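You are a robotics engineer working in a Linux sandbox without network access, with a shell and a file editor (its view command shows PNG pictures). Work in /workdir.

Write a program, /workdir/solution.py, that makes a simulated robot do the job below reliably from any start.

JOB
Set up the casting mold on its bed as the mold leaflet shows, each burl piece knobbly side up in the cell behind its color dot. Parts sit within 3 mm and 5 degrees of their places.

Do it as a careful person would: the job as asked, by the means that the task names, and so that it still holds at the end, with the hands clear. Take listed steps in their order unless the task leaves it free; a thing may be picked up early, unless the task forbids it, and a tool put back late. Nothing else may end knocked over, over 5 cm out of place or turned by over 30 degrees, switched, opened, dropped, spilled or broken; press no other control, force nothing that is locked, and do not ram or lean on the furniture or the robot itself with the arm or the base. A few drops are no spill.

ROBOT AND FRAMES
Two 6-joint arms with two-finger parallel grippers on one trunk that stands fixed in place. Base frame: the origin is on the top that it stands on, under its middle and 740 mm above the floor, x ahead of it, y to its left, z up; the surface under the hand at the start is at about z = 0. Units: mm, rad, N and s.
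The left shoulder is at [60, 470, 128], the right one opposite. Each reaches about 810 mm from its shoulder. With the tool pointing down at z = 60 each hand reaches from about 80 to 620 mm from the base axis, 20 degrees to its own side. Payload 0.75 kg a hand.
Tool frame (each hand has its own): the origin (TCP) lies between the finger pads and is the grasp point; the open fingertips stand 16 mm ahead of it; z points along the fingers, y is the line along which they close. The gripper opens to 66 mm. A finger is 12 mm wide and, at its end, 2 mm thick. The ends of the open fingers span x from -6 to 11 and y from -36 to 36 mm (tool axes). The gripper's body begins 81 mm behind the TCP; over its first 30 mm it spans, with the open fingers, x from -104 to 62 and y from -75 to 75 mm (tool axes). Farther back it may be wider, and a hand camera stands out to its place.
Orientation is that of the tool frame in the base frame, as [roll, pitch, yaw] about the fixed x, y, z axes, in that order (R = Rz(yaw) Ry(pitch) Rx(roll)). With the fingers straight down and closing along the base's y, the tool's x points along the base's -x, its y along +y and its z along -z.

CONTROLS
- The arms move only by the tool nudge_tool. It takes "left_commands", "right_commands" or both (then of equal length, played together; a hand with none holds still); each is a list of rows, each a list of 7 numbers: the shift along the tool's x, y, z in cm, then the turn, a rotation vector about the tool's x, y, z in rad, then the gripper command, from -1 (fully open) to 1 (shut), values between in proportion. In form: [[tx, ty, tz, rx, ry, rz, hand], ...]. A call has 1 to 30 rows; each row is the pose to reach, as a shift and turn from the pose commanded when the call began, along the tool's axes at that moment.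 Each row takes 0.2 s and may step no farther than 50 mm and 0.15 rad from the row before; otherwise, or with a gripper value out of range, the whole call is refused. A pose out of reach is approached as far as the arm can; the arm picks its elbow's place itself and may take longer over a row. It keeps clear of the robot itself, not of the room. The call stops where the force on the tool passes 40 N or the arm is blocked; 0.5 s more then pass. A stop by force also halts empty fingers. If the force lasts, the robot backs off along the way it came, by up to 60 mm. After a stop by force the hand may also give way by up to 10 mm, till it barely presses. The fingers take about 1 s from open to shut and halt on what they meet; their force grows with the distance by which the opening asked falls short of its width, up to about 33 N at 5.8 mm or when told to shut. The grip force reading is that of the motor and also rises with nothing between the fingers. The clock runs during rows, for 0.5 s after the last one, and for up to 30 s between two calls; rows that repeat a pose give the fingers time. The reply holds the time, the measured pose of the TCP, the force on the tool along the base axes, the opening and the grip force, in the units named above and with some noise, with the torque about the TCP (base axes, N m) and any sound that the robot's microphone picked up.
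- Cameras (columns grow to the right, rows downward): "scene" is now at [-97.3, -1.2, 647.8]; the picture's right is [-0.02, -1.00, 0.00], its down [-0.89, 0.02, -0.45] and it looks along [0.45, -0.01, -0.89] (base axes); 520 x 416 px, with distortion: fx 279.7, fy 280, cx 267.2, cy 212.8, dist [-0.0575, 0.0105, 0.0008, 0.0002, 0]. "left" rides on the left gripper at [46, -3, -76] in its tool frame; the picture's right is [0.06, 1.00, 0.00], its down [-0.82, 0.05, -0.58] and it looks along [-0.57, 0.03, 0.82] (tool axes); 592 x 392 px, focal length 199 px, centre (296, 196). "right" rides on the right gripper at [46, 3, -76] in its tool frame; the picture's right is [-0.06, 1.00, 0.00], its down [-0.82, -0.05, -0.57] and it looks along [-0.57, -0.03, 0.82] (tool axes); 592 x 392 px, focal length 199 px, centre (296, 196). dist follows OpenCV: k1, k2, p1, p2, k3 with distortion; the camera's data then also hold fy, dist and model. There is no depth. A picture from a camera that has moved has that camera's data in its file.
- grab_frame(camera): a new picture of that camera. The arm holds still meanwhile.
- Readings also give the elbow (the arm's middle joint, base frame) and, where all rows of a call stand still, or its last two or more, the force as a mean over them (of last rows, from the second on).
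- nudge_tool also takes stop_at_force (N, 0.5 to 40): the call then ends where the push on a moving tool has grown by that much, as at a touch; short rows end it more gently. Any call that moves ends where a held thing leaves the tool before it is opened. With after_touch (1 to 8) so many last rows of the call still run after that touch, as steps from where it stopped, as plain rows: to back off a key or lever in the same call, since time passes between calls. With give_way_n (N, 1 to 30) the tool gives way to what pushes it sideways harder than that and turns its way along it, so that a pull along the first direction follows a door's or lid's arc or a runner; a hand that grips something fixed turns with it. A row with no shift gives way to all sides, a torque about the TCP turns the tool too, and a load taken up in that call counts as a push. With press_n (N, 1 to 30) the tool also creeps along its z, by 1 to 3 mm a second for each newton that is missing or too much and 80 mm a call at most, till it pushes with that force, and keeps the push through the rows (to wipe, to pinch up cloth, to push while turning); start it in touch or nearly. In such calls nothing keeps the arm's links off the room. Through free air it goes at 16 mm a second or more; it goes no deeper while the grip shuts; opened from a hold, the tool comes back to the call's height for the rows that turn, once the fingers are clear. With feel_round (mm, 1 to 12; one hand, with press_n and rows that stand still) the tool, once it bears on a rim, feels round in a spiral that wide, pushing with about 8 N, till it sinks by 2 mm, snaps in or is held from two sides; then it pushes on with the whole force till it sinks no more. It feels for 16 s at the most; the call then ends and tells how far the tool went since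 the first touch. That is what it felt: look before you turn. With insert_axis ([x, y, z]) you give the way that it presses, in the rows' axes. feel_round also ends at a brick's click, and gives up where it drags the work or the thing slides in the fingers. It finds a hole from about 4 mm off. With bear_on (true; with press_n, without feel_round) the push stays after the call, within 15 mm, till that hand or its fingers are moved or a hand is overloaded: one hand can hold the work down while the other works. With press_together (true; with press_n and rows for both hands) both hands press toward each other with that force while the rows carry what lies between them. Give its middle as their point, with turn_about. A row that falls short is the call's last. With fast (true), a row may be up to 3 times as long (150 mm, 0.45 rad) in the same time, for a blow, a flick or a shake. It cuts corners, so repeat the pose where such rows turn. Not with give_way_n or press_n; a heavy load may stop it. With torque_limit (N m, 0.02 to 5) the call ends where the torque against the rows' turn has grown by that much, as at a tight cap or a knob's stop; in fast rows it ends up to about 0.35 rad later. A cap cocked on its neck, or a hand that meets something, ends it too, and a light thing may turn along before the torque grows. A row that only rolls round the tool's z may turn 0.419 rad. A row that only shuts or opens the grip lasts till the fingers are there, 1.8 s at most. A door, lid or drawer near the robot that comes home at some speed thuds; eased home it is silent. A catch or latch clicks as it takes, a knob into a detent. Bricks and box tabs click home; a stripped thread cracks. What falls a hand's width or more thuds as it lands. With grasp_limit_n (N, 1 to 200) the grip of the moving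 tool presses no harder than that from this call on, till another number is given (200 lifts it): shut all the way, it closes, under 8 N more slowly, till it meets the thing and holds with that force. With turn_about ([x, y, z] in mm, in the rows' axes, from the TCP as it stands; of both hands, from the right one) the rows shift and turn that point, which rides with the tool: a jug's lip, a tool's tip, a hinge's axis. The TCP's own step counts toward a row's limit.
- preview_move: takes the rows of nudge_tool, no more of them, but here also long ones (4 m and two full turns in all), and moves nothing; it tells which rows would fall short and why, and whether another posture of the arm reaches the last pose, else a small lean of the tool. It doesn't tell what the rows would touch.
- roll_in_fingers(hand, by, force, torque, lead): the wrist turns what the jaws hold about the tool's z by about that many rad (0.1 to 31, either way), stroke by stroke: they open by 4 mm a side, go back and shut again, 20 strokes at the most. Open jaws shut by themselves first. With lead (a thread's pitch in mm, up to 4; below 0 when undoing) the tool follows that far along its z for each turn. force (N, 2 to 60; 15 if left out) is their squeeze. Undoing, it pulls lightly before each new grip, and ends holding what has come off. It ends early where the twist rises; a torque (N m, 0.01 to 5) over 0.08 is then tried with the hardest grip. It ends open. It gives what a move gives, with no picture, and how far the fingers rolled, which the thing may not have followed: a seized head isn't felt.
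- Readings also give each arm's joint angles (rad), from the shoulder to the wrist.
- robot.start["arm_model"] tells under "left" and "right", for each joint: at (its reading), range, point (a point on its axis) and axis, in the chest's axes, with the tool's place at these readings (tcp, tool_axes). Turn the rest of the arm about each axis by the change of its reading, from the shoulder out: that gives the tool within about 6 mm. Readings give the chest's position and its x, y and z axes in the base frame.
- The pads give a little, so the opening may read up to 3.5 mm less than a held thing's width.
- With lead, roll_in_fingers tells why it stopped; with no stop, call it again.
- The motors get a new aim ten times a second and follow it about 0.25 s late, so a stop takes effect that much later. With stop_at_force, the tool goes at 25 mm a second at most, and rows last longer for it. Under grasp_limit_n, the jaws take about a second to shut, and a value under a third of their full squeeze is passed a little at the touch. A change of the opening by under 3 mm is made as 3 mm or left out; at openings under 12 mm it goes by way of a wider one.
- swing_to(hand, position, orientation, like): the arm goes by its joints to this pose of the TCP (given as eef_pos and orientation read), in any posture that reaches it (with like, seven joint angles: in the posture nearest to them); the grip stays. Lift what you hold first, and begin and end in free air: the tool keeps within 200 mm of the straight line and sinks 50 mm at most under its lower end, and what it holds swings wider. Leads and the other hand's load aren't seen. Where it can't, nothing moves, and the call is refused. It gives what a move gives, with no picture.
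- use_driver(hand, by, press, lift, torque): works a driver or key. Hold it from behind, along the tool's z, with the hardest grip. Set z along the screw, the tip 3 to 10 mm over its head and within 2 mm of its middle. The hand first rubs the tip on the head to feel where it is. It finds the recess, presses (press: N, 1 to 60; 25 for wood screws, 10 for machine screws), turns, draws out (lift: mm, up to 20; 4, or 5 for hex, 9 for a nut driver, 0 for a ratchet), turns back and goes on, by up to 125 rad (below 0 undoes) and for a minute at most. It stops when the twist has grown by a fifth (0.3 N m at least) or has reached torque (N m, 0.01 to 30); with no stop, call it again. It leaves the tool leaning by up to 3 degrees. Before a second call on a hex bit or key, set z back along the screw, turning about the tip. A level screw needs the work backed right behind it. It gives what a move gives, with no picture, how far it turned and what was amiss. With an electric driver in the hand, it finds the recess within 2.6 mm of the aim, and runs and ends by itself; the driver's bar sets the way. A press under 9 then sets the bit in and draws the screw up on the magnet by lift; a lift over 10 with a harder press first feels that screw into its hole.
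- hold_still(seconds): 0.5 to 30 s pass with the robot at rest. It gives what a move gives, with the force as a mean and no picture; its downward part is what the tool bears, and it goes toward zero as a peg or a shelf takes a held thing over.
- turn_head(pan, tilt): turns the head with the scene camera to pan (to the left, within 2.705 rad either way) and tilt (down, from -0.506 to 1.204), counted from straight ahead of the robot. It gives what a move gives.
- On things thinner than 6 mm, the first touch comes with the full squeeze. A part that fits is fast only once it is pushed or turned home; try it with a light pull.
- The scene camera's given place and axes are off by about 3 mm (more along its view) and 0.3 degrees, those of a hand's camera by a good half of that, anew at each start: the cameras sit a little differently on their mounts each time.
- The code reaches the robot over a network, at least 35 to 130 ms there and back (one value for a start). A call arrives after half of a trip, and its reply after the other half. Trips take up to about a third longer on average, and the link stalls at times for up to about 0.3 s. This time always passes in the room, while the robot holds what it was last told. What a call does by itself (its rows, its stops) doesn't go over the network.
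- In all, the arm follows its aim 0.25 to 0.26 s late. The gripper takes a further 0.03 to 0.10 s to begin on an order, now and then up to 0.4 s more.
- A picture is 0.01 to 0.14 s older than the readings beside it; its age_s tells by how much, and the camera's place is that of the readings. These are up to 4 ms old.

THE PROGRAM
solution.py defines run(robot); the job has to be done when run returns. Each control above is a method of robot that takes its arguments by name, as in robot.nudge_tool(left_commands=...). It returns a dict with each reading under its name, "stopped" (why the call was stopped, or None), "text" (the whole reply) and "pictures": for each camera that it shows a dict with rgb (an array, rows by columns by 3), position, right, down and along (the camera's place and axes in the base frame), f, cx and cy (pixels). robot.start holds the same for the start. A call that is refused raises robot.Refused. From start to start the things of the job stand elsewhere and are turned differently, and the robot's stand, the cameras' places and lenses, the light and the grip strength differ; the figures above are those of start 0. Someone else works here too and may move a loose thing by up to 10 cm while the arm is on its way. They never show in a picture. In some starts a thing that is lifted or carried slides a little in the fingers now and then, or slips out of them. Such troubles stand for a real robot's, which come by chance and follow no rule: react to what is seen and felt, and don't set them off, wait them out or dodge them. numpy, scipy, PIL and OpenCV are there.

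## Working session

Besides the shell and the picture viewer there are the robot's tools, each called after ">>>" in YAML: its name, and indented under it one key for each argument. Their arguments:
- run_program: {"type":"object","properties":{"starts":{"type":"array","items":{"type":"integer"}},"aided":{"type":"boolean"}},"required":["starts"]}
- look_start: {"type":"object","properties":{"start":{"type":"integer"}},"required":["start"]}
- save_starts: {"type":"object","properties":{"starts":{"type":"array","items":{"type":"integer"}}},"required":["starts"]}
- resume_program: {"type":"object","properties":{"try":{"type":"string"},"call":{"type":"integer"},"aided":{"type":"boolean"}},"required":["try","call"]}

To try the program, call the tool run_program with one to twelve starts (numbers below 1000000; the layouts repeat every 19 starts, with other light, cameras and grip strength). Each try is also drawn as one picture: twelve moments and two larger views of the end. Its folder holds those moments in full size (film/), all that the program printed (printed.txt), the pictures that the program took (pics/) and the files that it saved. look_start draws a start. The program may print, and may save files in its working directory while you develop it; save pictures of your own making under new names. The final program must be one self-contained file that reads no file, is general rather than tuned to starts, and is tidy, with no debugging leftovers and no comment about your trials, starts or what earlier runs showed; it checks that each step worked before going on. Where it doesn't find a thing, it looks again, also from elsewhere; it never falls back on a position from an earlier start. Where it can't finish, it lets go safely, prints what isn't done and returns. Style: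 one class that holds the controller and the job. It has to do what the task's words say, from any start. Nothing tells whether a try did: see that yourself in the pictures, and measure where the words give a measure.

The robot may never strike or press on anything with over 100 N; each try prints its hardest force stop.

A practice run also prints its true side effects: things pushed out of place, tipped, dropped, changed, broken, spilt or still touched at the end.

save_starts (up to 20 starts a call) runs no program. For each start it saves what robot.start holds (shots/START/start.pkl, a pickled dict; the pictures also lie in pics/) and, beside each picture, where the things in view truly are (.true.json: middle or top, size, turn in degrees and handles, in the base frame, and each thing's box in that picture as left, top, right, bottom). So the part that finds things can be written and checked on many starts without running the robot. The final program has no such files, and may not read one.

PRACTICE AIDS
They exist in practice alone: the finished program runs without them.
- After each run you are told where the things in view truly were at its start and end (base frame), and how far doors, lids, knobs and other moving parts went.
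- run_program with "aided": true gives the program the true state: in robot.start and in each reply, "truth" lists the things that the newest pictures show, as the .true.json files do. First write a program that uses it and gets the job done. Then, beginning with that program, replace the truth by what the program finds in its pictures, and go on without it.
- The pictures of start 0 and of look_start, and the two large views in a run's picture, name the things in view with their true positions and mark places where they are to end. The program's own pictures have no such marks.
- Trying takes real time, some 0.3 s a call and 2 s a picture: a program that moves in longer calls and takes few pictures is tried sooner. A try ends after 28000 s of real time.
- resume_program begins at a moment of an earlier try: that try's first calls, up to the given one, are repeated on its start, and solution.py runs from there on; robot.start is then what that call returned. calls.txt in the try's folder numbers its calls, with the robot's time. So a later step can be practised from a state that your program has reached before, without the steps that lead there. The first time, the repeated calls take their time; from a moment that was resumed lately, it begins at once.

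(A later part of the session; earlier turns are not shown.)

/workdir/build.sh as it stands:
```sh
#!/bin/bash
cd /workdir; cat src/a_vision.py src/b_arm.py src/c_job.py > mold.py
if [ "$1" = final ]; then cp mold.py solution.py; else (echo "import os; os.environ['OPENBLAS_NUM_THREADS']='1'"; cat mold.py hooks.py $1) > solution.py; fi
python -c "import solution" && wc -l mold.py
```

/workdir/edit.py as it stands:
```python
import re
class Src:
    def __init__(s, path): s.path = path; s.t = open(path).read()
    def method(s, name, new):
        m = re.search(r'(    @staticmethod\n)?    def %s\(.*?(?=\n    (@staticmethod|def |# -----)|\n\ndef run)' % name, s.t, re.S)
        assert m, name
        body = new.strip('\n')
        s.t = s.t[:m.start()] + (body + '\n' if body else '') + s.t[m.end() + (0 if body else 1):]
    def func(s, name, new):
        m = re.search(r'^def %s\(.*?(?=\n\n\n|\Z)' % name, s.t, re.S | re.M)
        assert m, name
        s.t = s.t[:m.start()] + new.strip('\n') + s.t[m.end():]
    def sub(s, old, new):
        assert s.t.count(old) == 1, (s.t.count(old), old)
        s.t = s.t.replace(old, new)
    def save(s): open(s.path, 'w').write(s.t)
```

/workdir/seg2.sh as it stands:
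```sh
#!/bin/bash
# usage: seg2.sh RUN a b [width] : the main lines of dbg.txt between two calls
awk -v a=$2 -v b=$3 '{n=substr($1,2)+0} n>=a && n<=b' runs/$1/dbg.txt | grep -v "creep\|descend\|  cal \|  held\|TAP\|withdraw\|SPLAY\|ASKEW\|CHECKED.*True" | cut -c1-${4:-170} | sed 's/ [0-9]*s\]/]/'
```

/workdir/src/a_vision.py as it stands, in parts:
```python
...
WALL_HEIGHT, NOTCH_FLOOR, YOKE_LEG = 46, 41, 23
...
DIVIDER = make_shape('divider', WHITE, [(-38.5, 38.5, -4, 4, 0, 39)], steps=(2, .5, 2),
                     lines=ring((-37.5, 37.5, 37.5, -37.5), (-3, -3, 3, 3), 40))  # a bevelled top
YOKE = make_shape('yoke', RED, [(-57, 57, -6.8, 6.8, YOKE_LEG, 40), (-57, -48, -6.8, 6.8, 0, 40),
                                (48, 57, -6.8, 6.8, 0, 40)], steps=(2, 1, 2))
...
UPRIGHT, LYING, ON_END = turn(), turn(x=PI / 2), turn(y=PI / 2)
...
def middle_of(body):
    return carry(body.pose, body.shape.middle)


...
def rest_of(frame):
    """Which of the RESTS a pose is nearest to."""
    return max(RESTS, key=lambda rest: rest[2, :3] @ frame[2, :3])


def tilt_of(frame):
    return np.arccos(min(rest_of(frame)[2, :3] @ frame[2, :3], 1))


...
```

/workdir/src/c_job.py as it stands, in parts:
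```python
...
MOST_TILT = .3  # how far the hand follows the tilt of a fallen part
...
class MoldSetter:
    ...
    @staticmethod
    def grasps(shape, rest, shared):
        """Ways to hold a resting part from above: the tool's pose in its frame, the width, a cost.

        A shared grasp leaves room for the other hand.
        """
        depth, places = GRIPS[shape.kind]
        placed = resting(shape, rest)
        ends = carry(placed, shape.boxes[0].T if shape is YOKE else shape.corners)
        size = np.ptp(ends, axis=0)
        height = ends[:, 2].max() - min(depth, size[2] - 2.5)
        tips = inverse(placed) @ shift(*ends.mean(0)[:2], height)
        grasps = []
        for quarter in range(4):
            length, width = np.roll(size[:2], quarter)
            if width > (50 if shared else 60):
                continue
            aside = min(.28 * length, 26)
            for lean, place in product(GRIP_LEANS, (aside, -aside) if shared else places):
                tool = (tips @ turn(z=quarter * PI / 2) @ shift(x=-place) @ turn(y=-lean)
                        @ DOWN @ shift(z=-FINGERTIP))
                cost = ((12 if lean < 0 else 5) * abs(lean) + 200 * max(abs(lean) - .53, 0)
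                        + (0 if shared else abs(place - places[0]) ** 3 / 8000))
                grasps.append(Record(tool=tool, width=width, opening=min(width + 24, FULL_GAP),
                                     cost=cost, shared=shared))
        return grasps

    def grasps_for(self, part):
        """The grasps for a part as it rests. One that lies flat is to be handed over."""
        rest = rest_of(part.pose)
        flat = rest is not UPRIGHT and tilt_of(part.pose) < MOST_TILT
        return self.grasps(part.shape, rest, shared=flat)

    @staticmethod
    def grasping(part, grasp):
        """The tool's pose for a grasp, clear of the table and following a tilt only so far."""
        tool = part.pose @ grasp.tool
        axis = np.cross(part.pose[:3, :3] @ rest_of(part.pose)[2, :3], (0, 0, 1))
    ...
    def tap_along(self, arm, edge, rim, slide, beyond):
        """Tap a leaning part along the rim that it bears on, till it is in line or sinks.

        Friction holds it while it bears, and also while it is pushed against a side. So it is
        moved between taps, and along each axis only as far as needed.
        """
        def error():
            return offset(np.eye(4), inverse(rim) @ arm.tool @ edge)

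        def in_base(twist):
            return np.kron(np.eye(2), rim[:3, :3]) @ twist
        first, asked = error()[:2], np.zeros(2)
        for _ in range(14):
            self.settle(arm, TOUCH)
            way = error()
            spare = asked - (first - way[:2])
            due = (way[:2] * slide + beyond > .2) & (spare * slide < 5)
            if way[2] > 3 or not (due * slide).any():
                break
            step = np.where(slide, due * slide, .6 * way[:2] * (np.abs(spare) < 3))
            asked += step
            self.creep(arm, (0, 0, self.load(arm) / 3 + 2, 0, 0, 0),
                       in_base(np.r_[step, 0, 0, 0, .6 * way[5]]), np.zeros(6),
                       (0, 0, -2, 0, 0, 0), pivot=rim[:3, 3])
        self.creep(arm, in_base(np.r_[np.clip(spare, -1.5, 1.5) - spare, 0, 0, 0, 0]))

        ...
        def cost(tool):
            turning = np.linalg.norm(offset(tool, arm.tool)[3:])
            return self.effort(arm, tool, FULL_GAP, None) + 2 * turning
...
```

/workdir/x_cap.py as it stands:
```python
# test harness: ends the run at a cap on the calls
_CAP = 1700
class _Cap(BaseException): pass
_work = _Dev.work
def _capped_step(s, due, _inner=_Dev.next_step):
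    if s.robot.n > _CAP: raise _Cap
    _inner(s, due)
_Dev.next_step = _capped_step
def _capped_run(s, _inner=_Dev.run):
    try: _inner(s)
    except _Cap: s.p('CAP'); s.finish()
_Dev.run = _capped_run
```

```bash
cd /workdir; cat > e73.py <<'EOF'
from edit import Src
s=Src('src/c_job.py')
s.sub('''    def grasps(shape, rest, shared):
        """Ways to hold a resting part from above: the tool's pose in its frame, the width, a cost.

        A shared grasp leaves room for the other hand.
        """
''','''    def grasps(shape, rest, shared, higher=0):
        """Ways to hold a resting part from above: the tool's pose in its frame, the width, a cost.

        A shared grasp leaves room for the other hand.
        """
''')
s.sub("height = ends[:, 2].max() - min(depth, size[2] - 2.5)","height = ends[:, 2].max() - min(depth - higher, size[2] - 2.5)")
s.method('grasps_for','''    def grasps_for(self, part):
        """The grasps for a part as it rests.

        One that lies flat is to be handed over. A yoke on the walls is taken above the dividers.
        """
        rest = rest_of(part.pose)
        flat = rest is not UPRIGHT and tilt_of(part.pose) < MOST_TILT
        on_walls = part.shape is YOKE and middle_of(part)[2] > NOTCH_FLOOR
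        return self.grasps(part.shape, rest, shared=flat, higher=5 * on_walls)
''')
s.sub('''        moved between taps, and along each axis only as far as needed.
''','''        moved between taps, and along each axis only as far as needed. A shallow seat's depth
        is no proof of having sunk while the part is well out of line.
''')
s.sub('''            if way[2] > 3 or not (due * slide).any():
''','''            sunk = way[2] > 3 and (arm.held.shape is DIVIDER or (way[:2] * slide < 1.2).all())
            if sunk or not (due * slide).any():
''')
s.save()
EOF
python e73.py && ./build.sh; ./seg2.sh 046_start104 600 830 200 | grep -v CHECKED | head -60; ./seg2.sh 046_start102 680 800 200 | grep -v CHECKED | head -40
```

```text
1913 mold.py
[603]   grip right 23.8 of 25.0 [-1.4  0.5 -0.3 -0.2 -0.1  0.1]
[605] RELAY [174.86  -6.53]
[619] plan burl [175.  -7.] left blue burl piece cost 21 lean 0 w 58.0 0.1s
[624]   ident burl True 2 ['76/82', '70/82'] [ 0.08  0.49  0.02 -0.04 -0.02 -0.16] z 0.0 up [-0.02  0.04 57.3 ]
[624] plan burl [175.  -6.] left blue burl piece cost 21 lean 0 w 58.0 0.1s
[627]   ident burl False 10 ['0/82', '0/82', '0/82'] [0. 0. 0. 0. 0. 0.] z 0.0 up [-0.02  0.04 57.3 ]
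[627] RECOVER the burl is not as it was seen 
[631] survey [309.88  48.59] [('burl', ([177, 66, 16], 1)), ('burl', ([504, -230, 15], 1)), ('burl', ([430, -110, 16], 1)), ('yoke', ([448, 172, 20], 1)), ('yoke', ([438, -11, 20], 1))]
[634] plan burl [177.  66.] left blue burl piece cost 21 lean 0 w 58.0 0.1s
[637]   ident burl True 8 ['74/82', '69/82', '33/82'] [-0.08 -1.31 -0.07 -0.05 -0.02 -0.69] z -0.1 up [-0.02  0.05 57.3 ]
[637] plan burl [177.  65.] left blue burl piece cost 21 lean 0 w 58.0 0.1s
[639]   ident burl True 2 ['75/82', '68/82'] [-0.17  0.03 -0.01 -0.04 -0.02 -0.05] z -0.1 up [-0.03  0.1  57.3 ]
[648]   grip left 56.9 of 58.0 [ 0.3  0.7 -1.5  0.  -0.2 -0. ]
[651] TEXT time: 1007.2 | left_eef_pos: [184.9, 74.7, 129.2] | left_orientation: [3.129, -0.031, 1.673] | left_wrist_force: [-0.7, -0.3, -2.2] | left_moment: [-0.01, -0.07, 0.05] | left_finger_gap: 5.
[651] RECOVER the left arm stopped: stopped in row 1 (left hand): the held thing left the tool; the commanded pose is now the measured one 
[656] survey [309.88  48.59] [('burl', ([213, 107, 16], 1)), ('burl', ([504, -230, 15], 1)), ('burl', ([430, -110, 16], 1)), ('yoke', ([438, -11, 20], 1)), ('yoke', ([448, 172, 20], 1))]
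[660] plan burl [213. 107.] left blue burl piece cost 25 lean 0 w 58.0 0.1s
[663]   ident burl True 8 ['67/81', '63/81', '47/82'] [ 13.33   3.21  12.49  14.13 -88.91   4.47] z 12.5 up [-56.07 -11.79   0.02]
[663] plan burl [226. 111.] left FALLEN cost inf lean 0 w 31.0 0.0s
[663] SHOVE burl [211. 107.  12.]
[688] survey [309.88  48.59] [('burl', ([199, 172, 16], 1)), ('burl', ([504, -230, 15], 1)), ('burl', ([430, -110, 16], 1)), ('yoke', ([448, 172, 20], 1)), ('yoke', ([438, -11, 20], 1))]
[688] SHOVED True
[688] plan burl [199. 172.] left blue burl piece cost 24 lean 0 w 58.0 0.1s
[693]   ident burl True 8 ['95/110', '92/110', '46/82'] [ 14.99   3.71  12.51  17.91 -88.22  -0.03] z 12.5 up [-56.16 -11.38  -0.01]
[693] plan burl [214. 176.] left FALLEN cost 5 lean 0 w 31.0 0.0s
[698]   ident burl True 2 ['67/86', '63/86'] [0.98 0.72 0.07 0.02 0.01 0.47] z 12.6 up [-56.06 -11.83  -0.  ]
[708]   grip left 32.0 of 31.0 [-0.5  1.  -1.6  0.3 -0.2  0.1]
[710] MEET left [198.  10. 141.] grasp [-24.   0.  34.] 25.0 0.2s
[718]   taker sees 93/110 [-0.46  1.89 -4.49 -0.66 -1.05 -1.13]
[721]   taker sees 94/110 [ 0.16  0.19 -0.19  0.01  0.15 -0.11]
[724]   grip right 23.8 of 25.0 [ 1.4  1.3  0.1  0.1 -0.1  0.2]
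[726] RELAY [126.08  -6.02]
[744] plan burl [126.  -7.] left blue burl piece cost 37 lean 0 w 58.0 0.1s
[750]   ident burl True 2 ['100/110', '93/110'] [ 0.51 -0.2   0.04 -0.01 -0.    0.52] z 0.0 up [-0.    0.01 57.3 ]
[750] plan burl [126.  -7.] left blue burl piece cost 36 lean 0 w 58.0 0.1s
[752]   ident burl True 2 ['74/82', '65/82'] [-0.09 -0.27  0.01 -0.04  0.03  1.09] z 0.0 up [ 0.02  0.05 57.3 ]
[764]   grip left 56.9 of 58.0 [-0.2  0.6 -1.  -0.5 -0.2  0.2]
[801] SEATED blue burl piece True ['43/52', '45/52'] 0.88 [-0.57  2.17  0.02 -0.   -0.    2.76]
[804] CENTRED blu 1.4 [-0.6  1.4  0.7] 
[804] plan burl [ 504. -230.] right orange burl piece cost 54 lean 10 w 58.0 0.1s
[810]   ident burl True 8 ['64/82', '53/82', '44/82'] [-0.41 -0.   -0.1   0.    0.01  2.56] z -0.1 up [ 0.01 -0.   57.3 ]
[810] plan burl [ 504. -230.] right orange burl piece cost 55 lean 10 w 58.0 0.1s
[812]   ident burl True 2 ['66/82', '50/82'] [-0.23  0.18 -0.01  0.   -0.02 -0.45] z -0.1 up [-0.   -0.01 57.3 ]
[823]   grip right 56.9 of 58.0 [-0.  -0.2 -2.4  0.4  0.2  0.1]
[825] TEXT time: 1302.8 | left_eef_pos: [237.6, 501.6, 167.2] | left_orientation: [-3.138, -0.026, -3.138] | left_wrist_force: [1.4, 0.2, 0.2] | left_moment: [-0.03, 0.02, 0.02] | left_finger_gap: 65.
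[825] RECOVER the right arm stopped: stopped in row 6 (right hand): the held thing left the tool; the commanded pose is now the measured one 
[687]   grip right 57.1 of 58.0 [ 0.3 -0.3 -0.7  0.2  0.  -0.1]
[689] TEXT time: 1076.2 | left_eef_pos: [237.2, 494.8, 168.8] | left_orientation: [-3.063, -0.007, -3.101] | left_wrist_force: [-0.5, 0.7, 0.7] | left_moment: [0.0, 0.02, 0.01] | left_finger_gap: 65.2
[689] RECOVER the right arm stopped: stopped in row 8 (right hand): the held thing left the tool; the commanded pose is now the measured one 
[694] survey [310.48 -51.22] [('burl', ([459, -225, 16], 1)), ('yoke', ([448, 258, 20], 1)), ('yoke', ([427, 128, 20], 1))]
[697] plan burl [ 459. -225.] right purple burl piece cost 55 lean 10 w 58.0 0.1s
[702]   ident burl True 8 ['66/82', '64/82', '60/82'] [ 3.2   0.26 -0.01 -0.01 -0.02 -3.51] z -0.0 up [-0.02  0.01 57.3 ]
[702] plan burl [ 462. -225.] right [144.05 -14.86] cost 40 lean -12 w 25.0 1.7s
[707]   ident burl True 10 ['80/110', '74/110', '67/98'] [-0.86  7.48 -0.99 21.04  0.07  0.04] z -1.0 up [  0.05 -20.56  53.49]
[707] RECOVER the burl is not as it was seen 
[712] survey [310.48 -51.22] [('burl', ([459, -225, 16], 1)), ('yoke', ([448, 258, 20], 1)), ('yoke', ([427, 128, 20], 1))]
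[715] plan burl [ 459. -225.] right purple burl piece cost 57 lean 10 w 58.0 0.1s
[719]   ident burl True 8 ['66/82', '64/82', '60/82'] [ 2.71 16.83 12.51 89.93 -3.81 -2.25] z 12.5 up [ -3.85 -57.17   0.  ]
[719] plan burl [ 462. -209.] right FALLEN cost 6 lean 0 w 31.0 0.0s
[724]   ident burl True 2 ['71/86', '67/86'] [ 0.07 -0.59  0.14 -0.01 -0.02 -0.12] z 12.6 up [ -3.98 -57.16   0.01]
[736]   grip right 32.2 of 31.0 [ 0.8  1.  -0.1  0.1 -0.3  0. ]
[738] MEET right [182.  -9. 140.] grasp [-24.   0.  34.] 25.0 0.2s
[745]   taker sees 82/110 [-0.   -3.29 -2.62 -0.18 -0.08  0.81]
[748]   taker sees 86/110 [-0.01  0.07 -0.5   0.19  0.1   0.26]
[752]   grip left 24.1 of 25.0 [ 0.3  0.1 -0.3  0.1  0.3 -0.3]
[754] RELAY [120.4   -2.58]
[773] plan burl [120.  -2.] left [169.09  13.95] cost 41 lean 30 w 25.0 1.7s
[778]   ident burl True 2 ['91/98', '86/98'] [ 0.32 -0.45 -0.08 -0.04 -0.02 -0.34] z -0.1 up [-0.02  0.04 57.3 ]
[778] plan burl [120.  -3.] left [169.09  13.95] cost 41 lean 30 w 25.0 1.6s
[780]   ident burl True 2 ['91/98', '82/98'] [-0.42  0.16 -0.06 -0.04 -0.   -0.04] z -0.1 up [-0.02  0.09 57.3 ]
[790]   grip left 24.1 of 25.0 [-0.2 -0.1 -1.4  0.1 -0.   0.2]
[792] RELAY [169.09  13.95]
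```

```bash
cd /workdir; grep "CENTRED" runs/046_start10[24]/dbg.txt | cut -c1-90; python - <<'EOF'
import cv2,numpy as np,glob,re
ims=[]
for r in ('046_start102','046_start104'):
    n=[int(re.match(r'\[(\d+)',l).group(1)) for l in open(f'runs/{r}/dbg.txt') if 'CENTRED' in l][-1]
    f=sorted(glob.glob(f'runs/{r}/dbg/{n:04d}_*'))[0]; print(f)
    ims.append(cv2.resize(cv2.imread(f)[0:420,300:900],None,fx=1.3,fy=1.3,interpolation=cv2.INTER_CUBIC))
cv2.imwrite('tmp/m.png',np.hstack(ims))
EOF
```

```text
runs/046_start102/dbg.txt:[618 966s] CENTRED blu 0.6 [ 0.5 -0.3  0.3] 
runs/046_start102/dbg.txt:[673 1049s] CENTRED ora 0.7 [-0.5  0.3  0.3] 
runs/046_start102/dbg.txt:[871 1367s] CENTRED pur 1.3 [-0.9 -1.1  0.9] 
runs/046_start104/dbg.txt:[804 1266s] CENTRED blu 1.4 [-0.6  1.4  0.7] 
runs/046_start104/dbg.txt:[937 1484s] CENTRED ora 1.3 [-1.1  0.8 -1.9] 
runs/046_start104/dbg.txt:[1003 1581s] CENTRED pur 0.7 [ 0.6 -0.2  0.7] 
runs/046_start102/dbg/0871_right.jpg
runs/046_start104/dbg/1003_right.jpg
```

View /workdir/tmp/m.png

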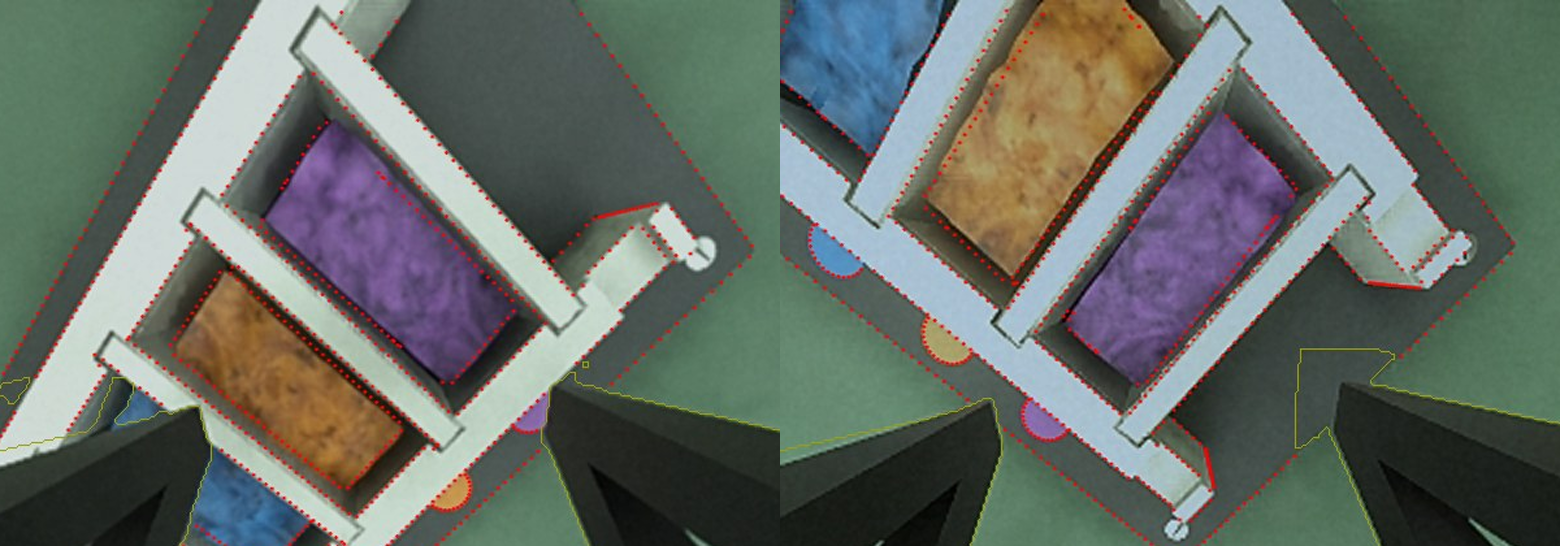

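```bash
cd /workdir; ls runs/046_start102/dbg | tail -32 | tr '\n' ' '; python - <<'EOF'
import cv2,numpy as np,glob,re
fs=[f for f in sorted(glob.glob('runs/046_start102/dbg/*')) if 'seat' not in f and 790<int(f.split('/')[-1][:4])<850 and '_id' not in f]
print(fs)
ims=[cv2.imread(f)[100:500,340:860] for f in fs[:6]]
while len(ims)<6: ims.append(ims[0]*0)
cv2.imwrite('tmp/m.png',np.vstack([np.hstack(ims[:3]),np.hstack(ims[3:])]))
EOF
```

```text
0818_id.jpg 0818_right.jpg 0820_id.jpg 0820_right.jpg 0833_right.jpg 0839_right.jpg 0868_right.jpg 0868_seat.jpg 0871_right.jpg 0877_id.jpg 0877_left.jpg 0879_id.jpg 0879_left.jpg 0895_left.jpg 0902_left.jpg 0947_left.jpg 0947_seat.jpg 0950_id.jpg 0950_left.jpg 0952_id.jpg 0952_left.jpg 0967_left.jpg 0987_id.jpg 0987_right.jpg 0989_id.jpg 0989_right.jpg 1004_right.jpg 1010_right.jpg 1056_right.jpg 1056_seat.jpg 1061_left.jpg 1061_seat.jpg ['runs/046_start102/dbg/0795_left.jpg', 'runs/046_start102/dbg/0818_right.jpg', 'runs/046_start102/dbg/0820_right.jpg', 'runs/046_start102/dbg/0833_right.jpg', 'runs/046_start102/dbg/0839_right.jpg']
```

View /workdir/tmp/m.png

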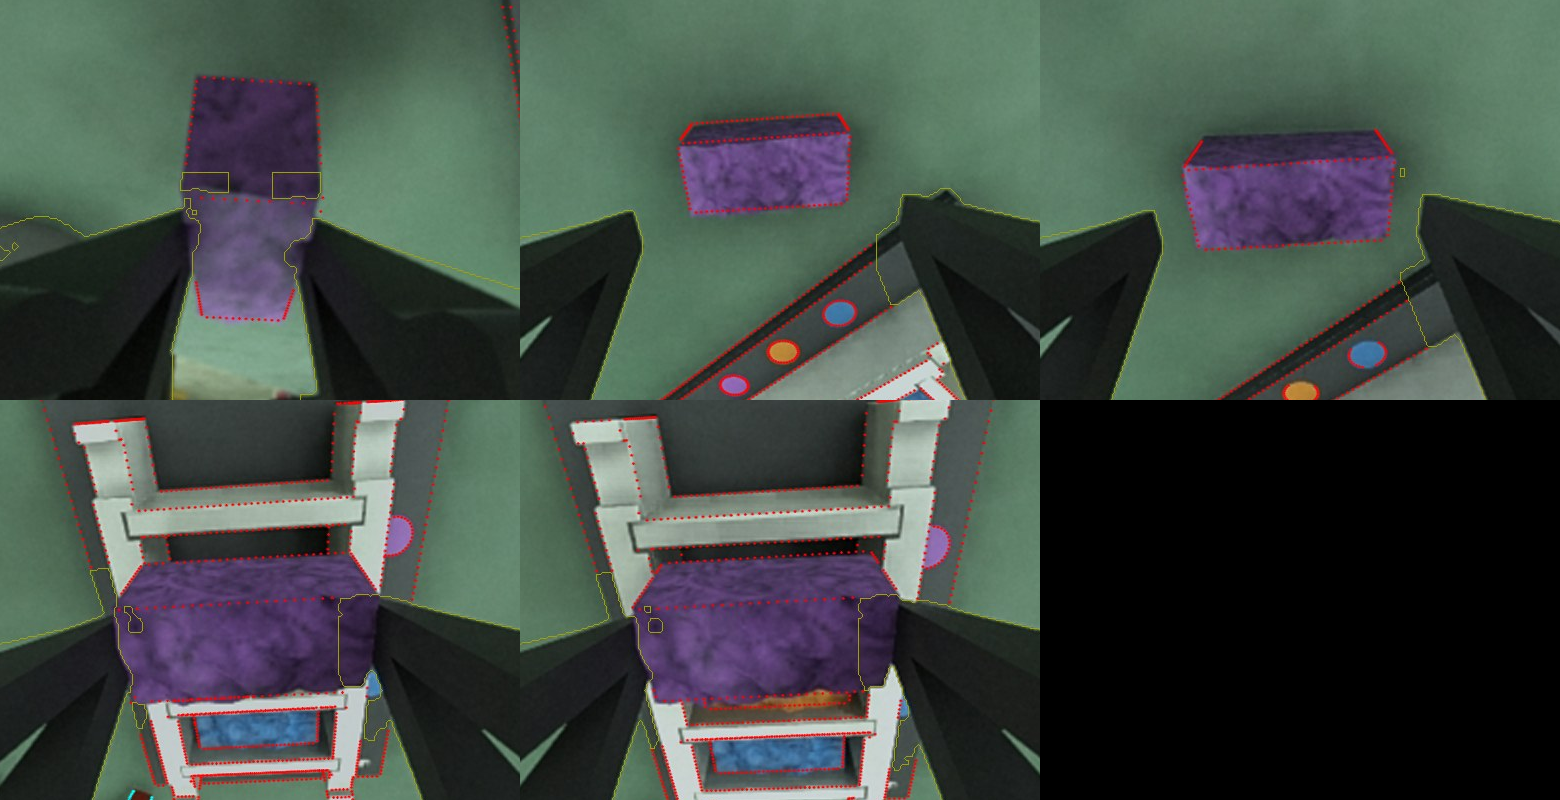

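```bash
cd /workdir; ./build.sh x_cap.py; cp -r src keep/src_047
```

```text
1913 mold.py
```

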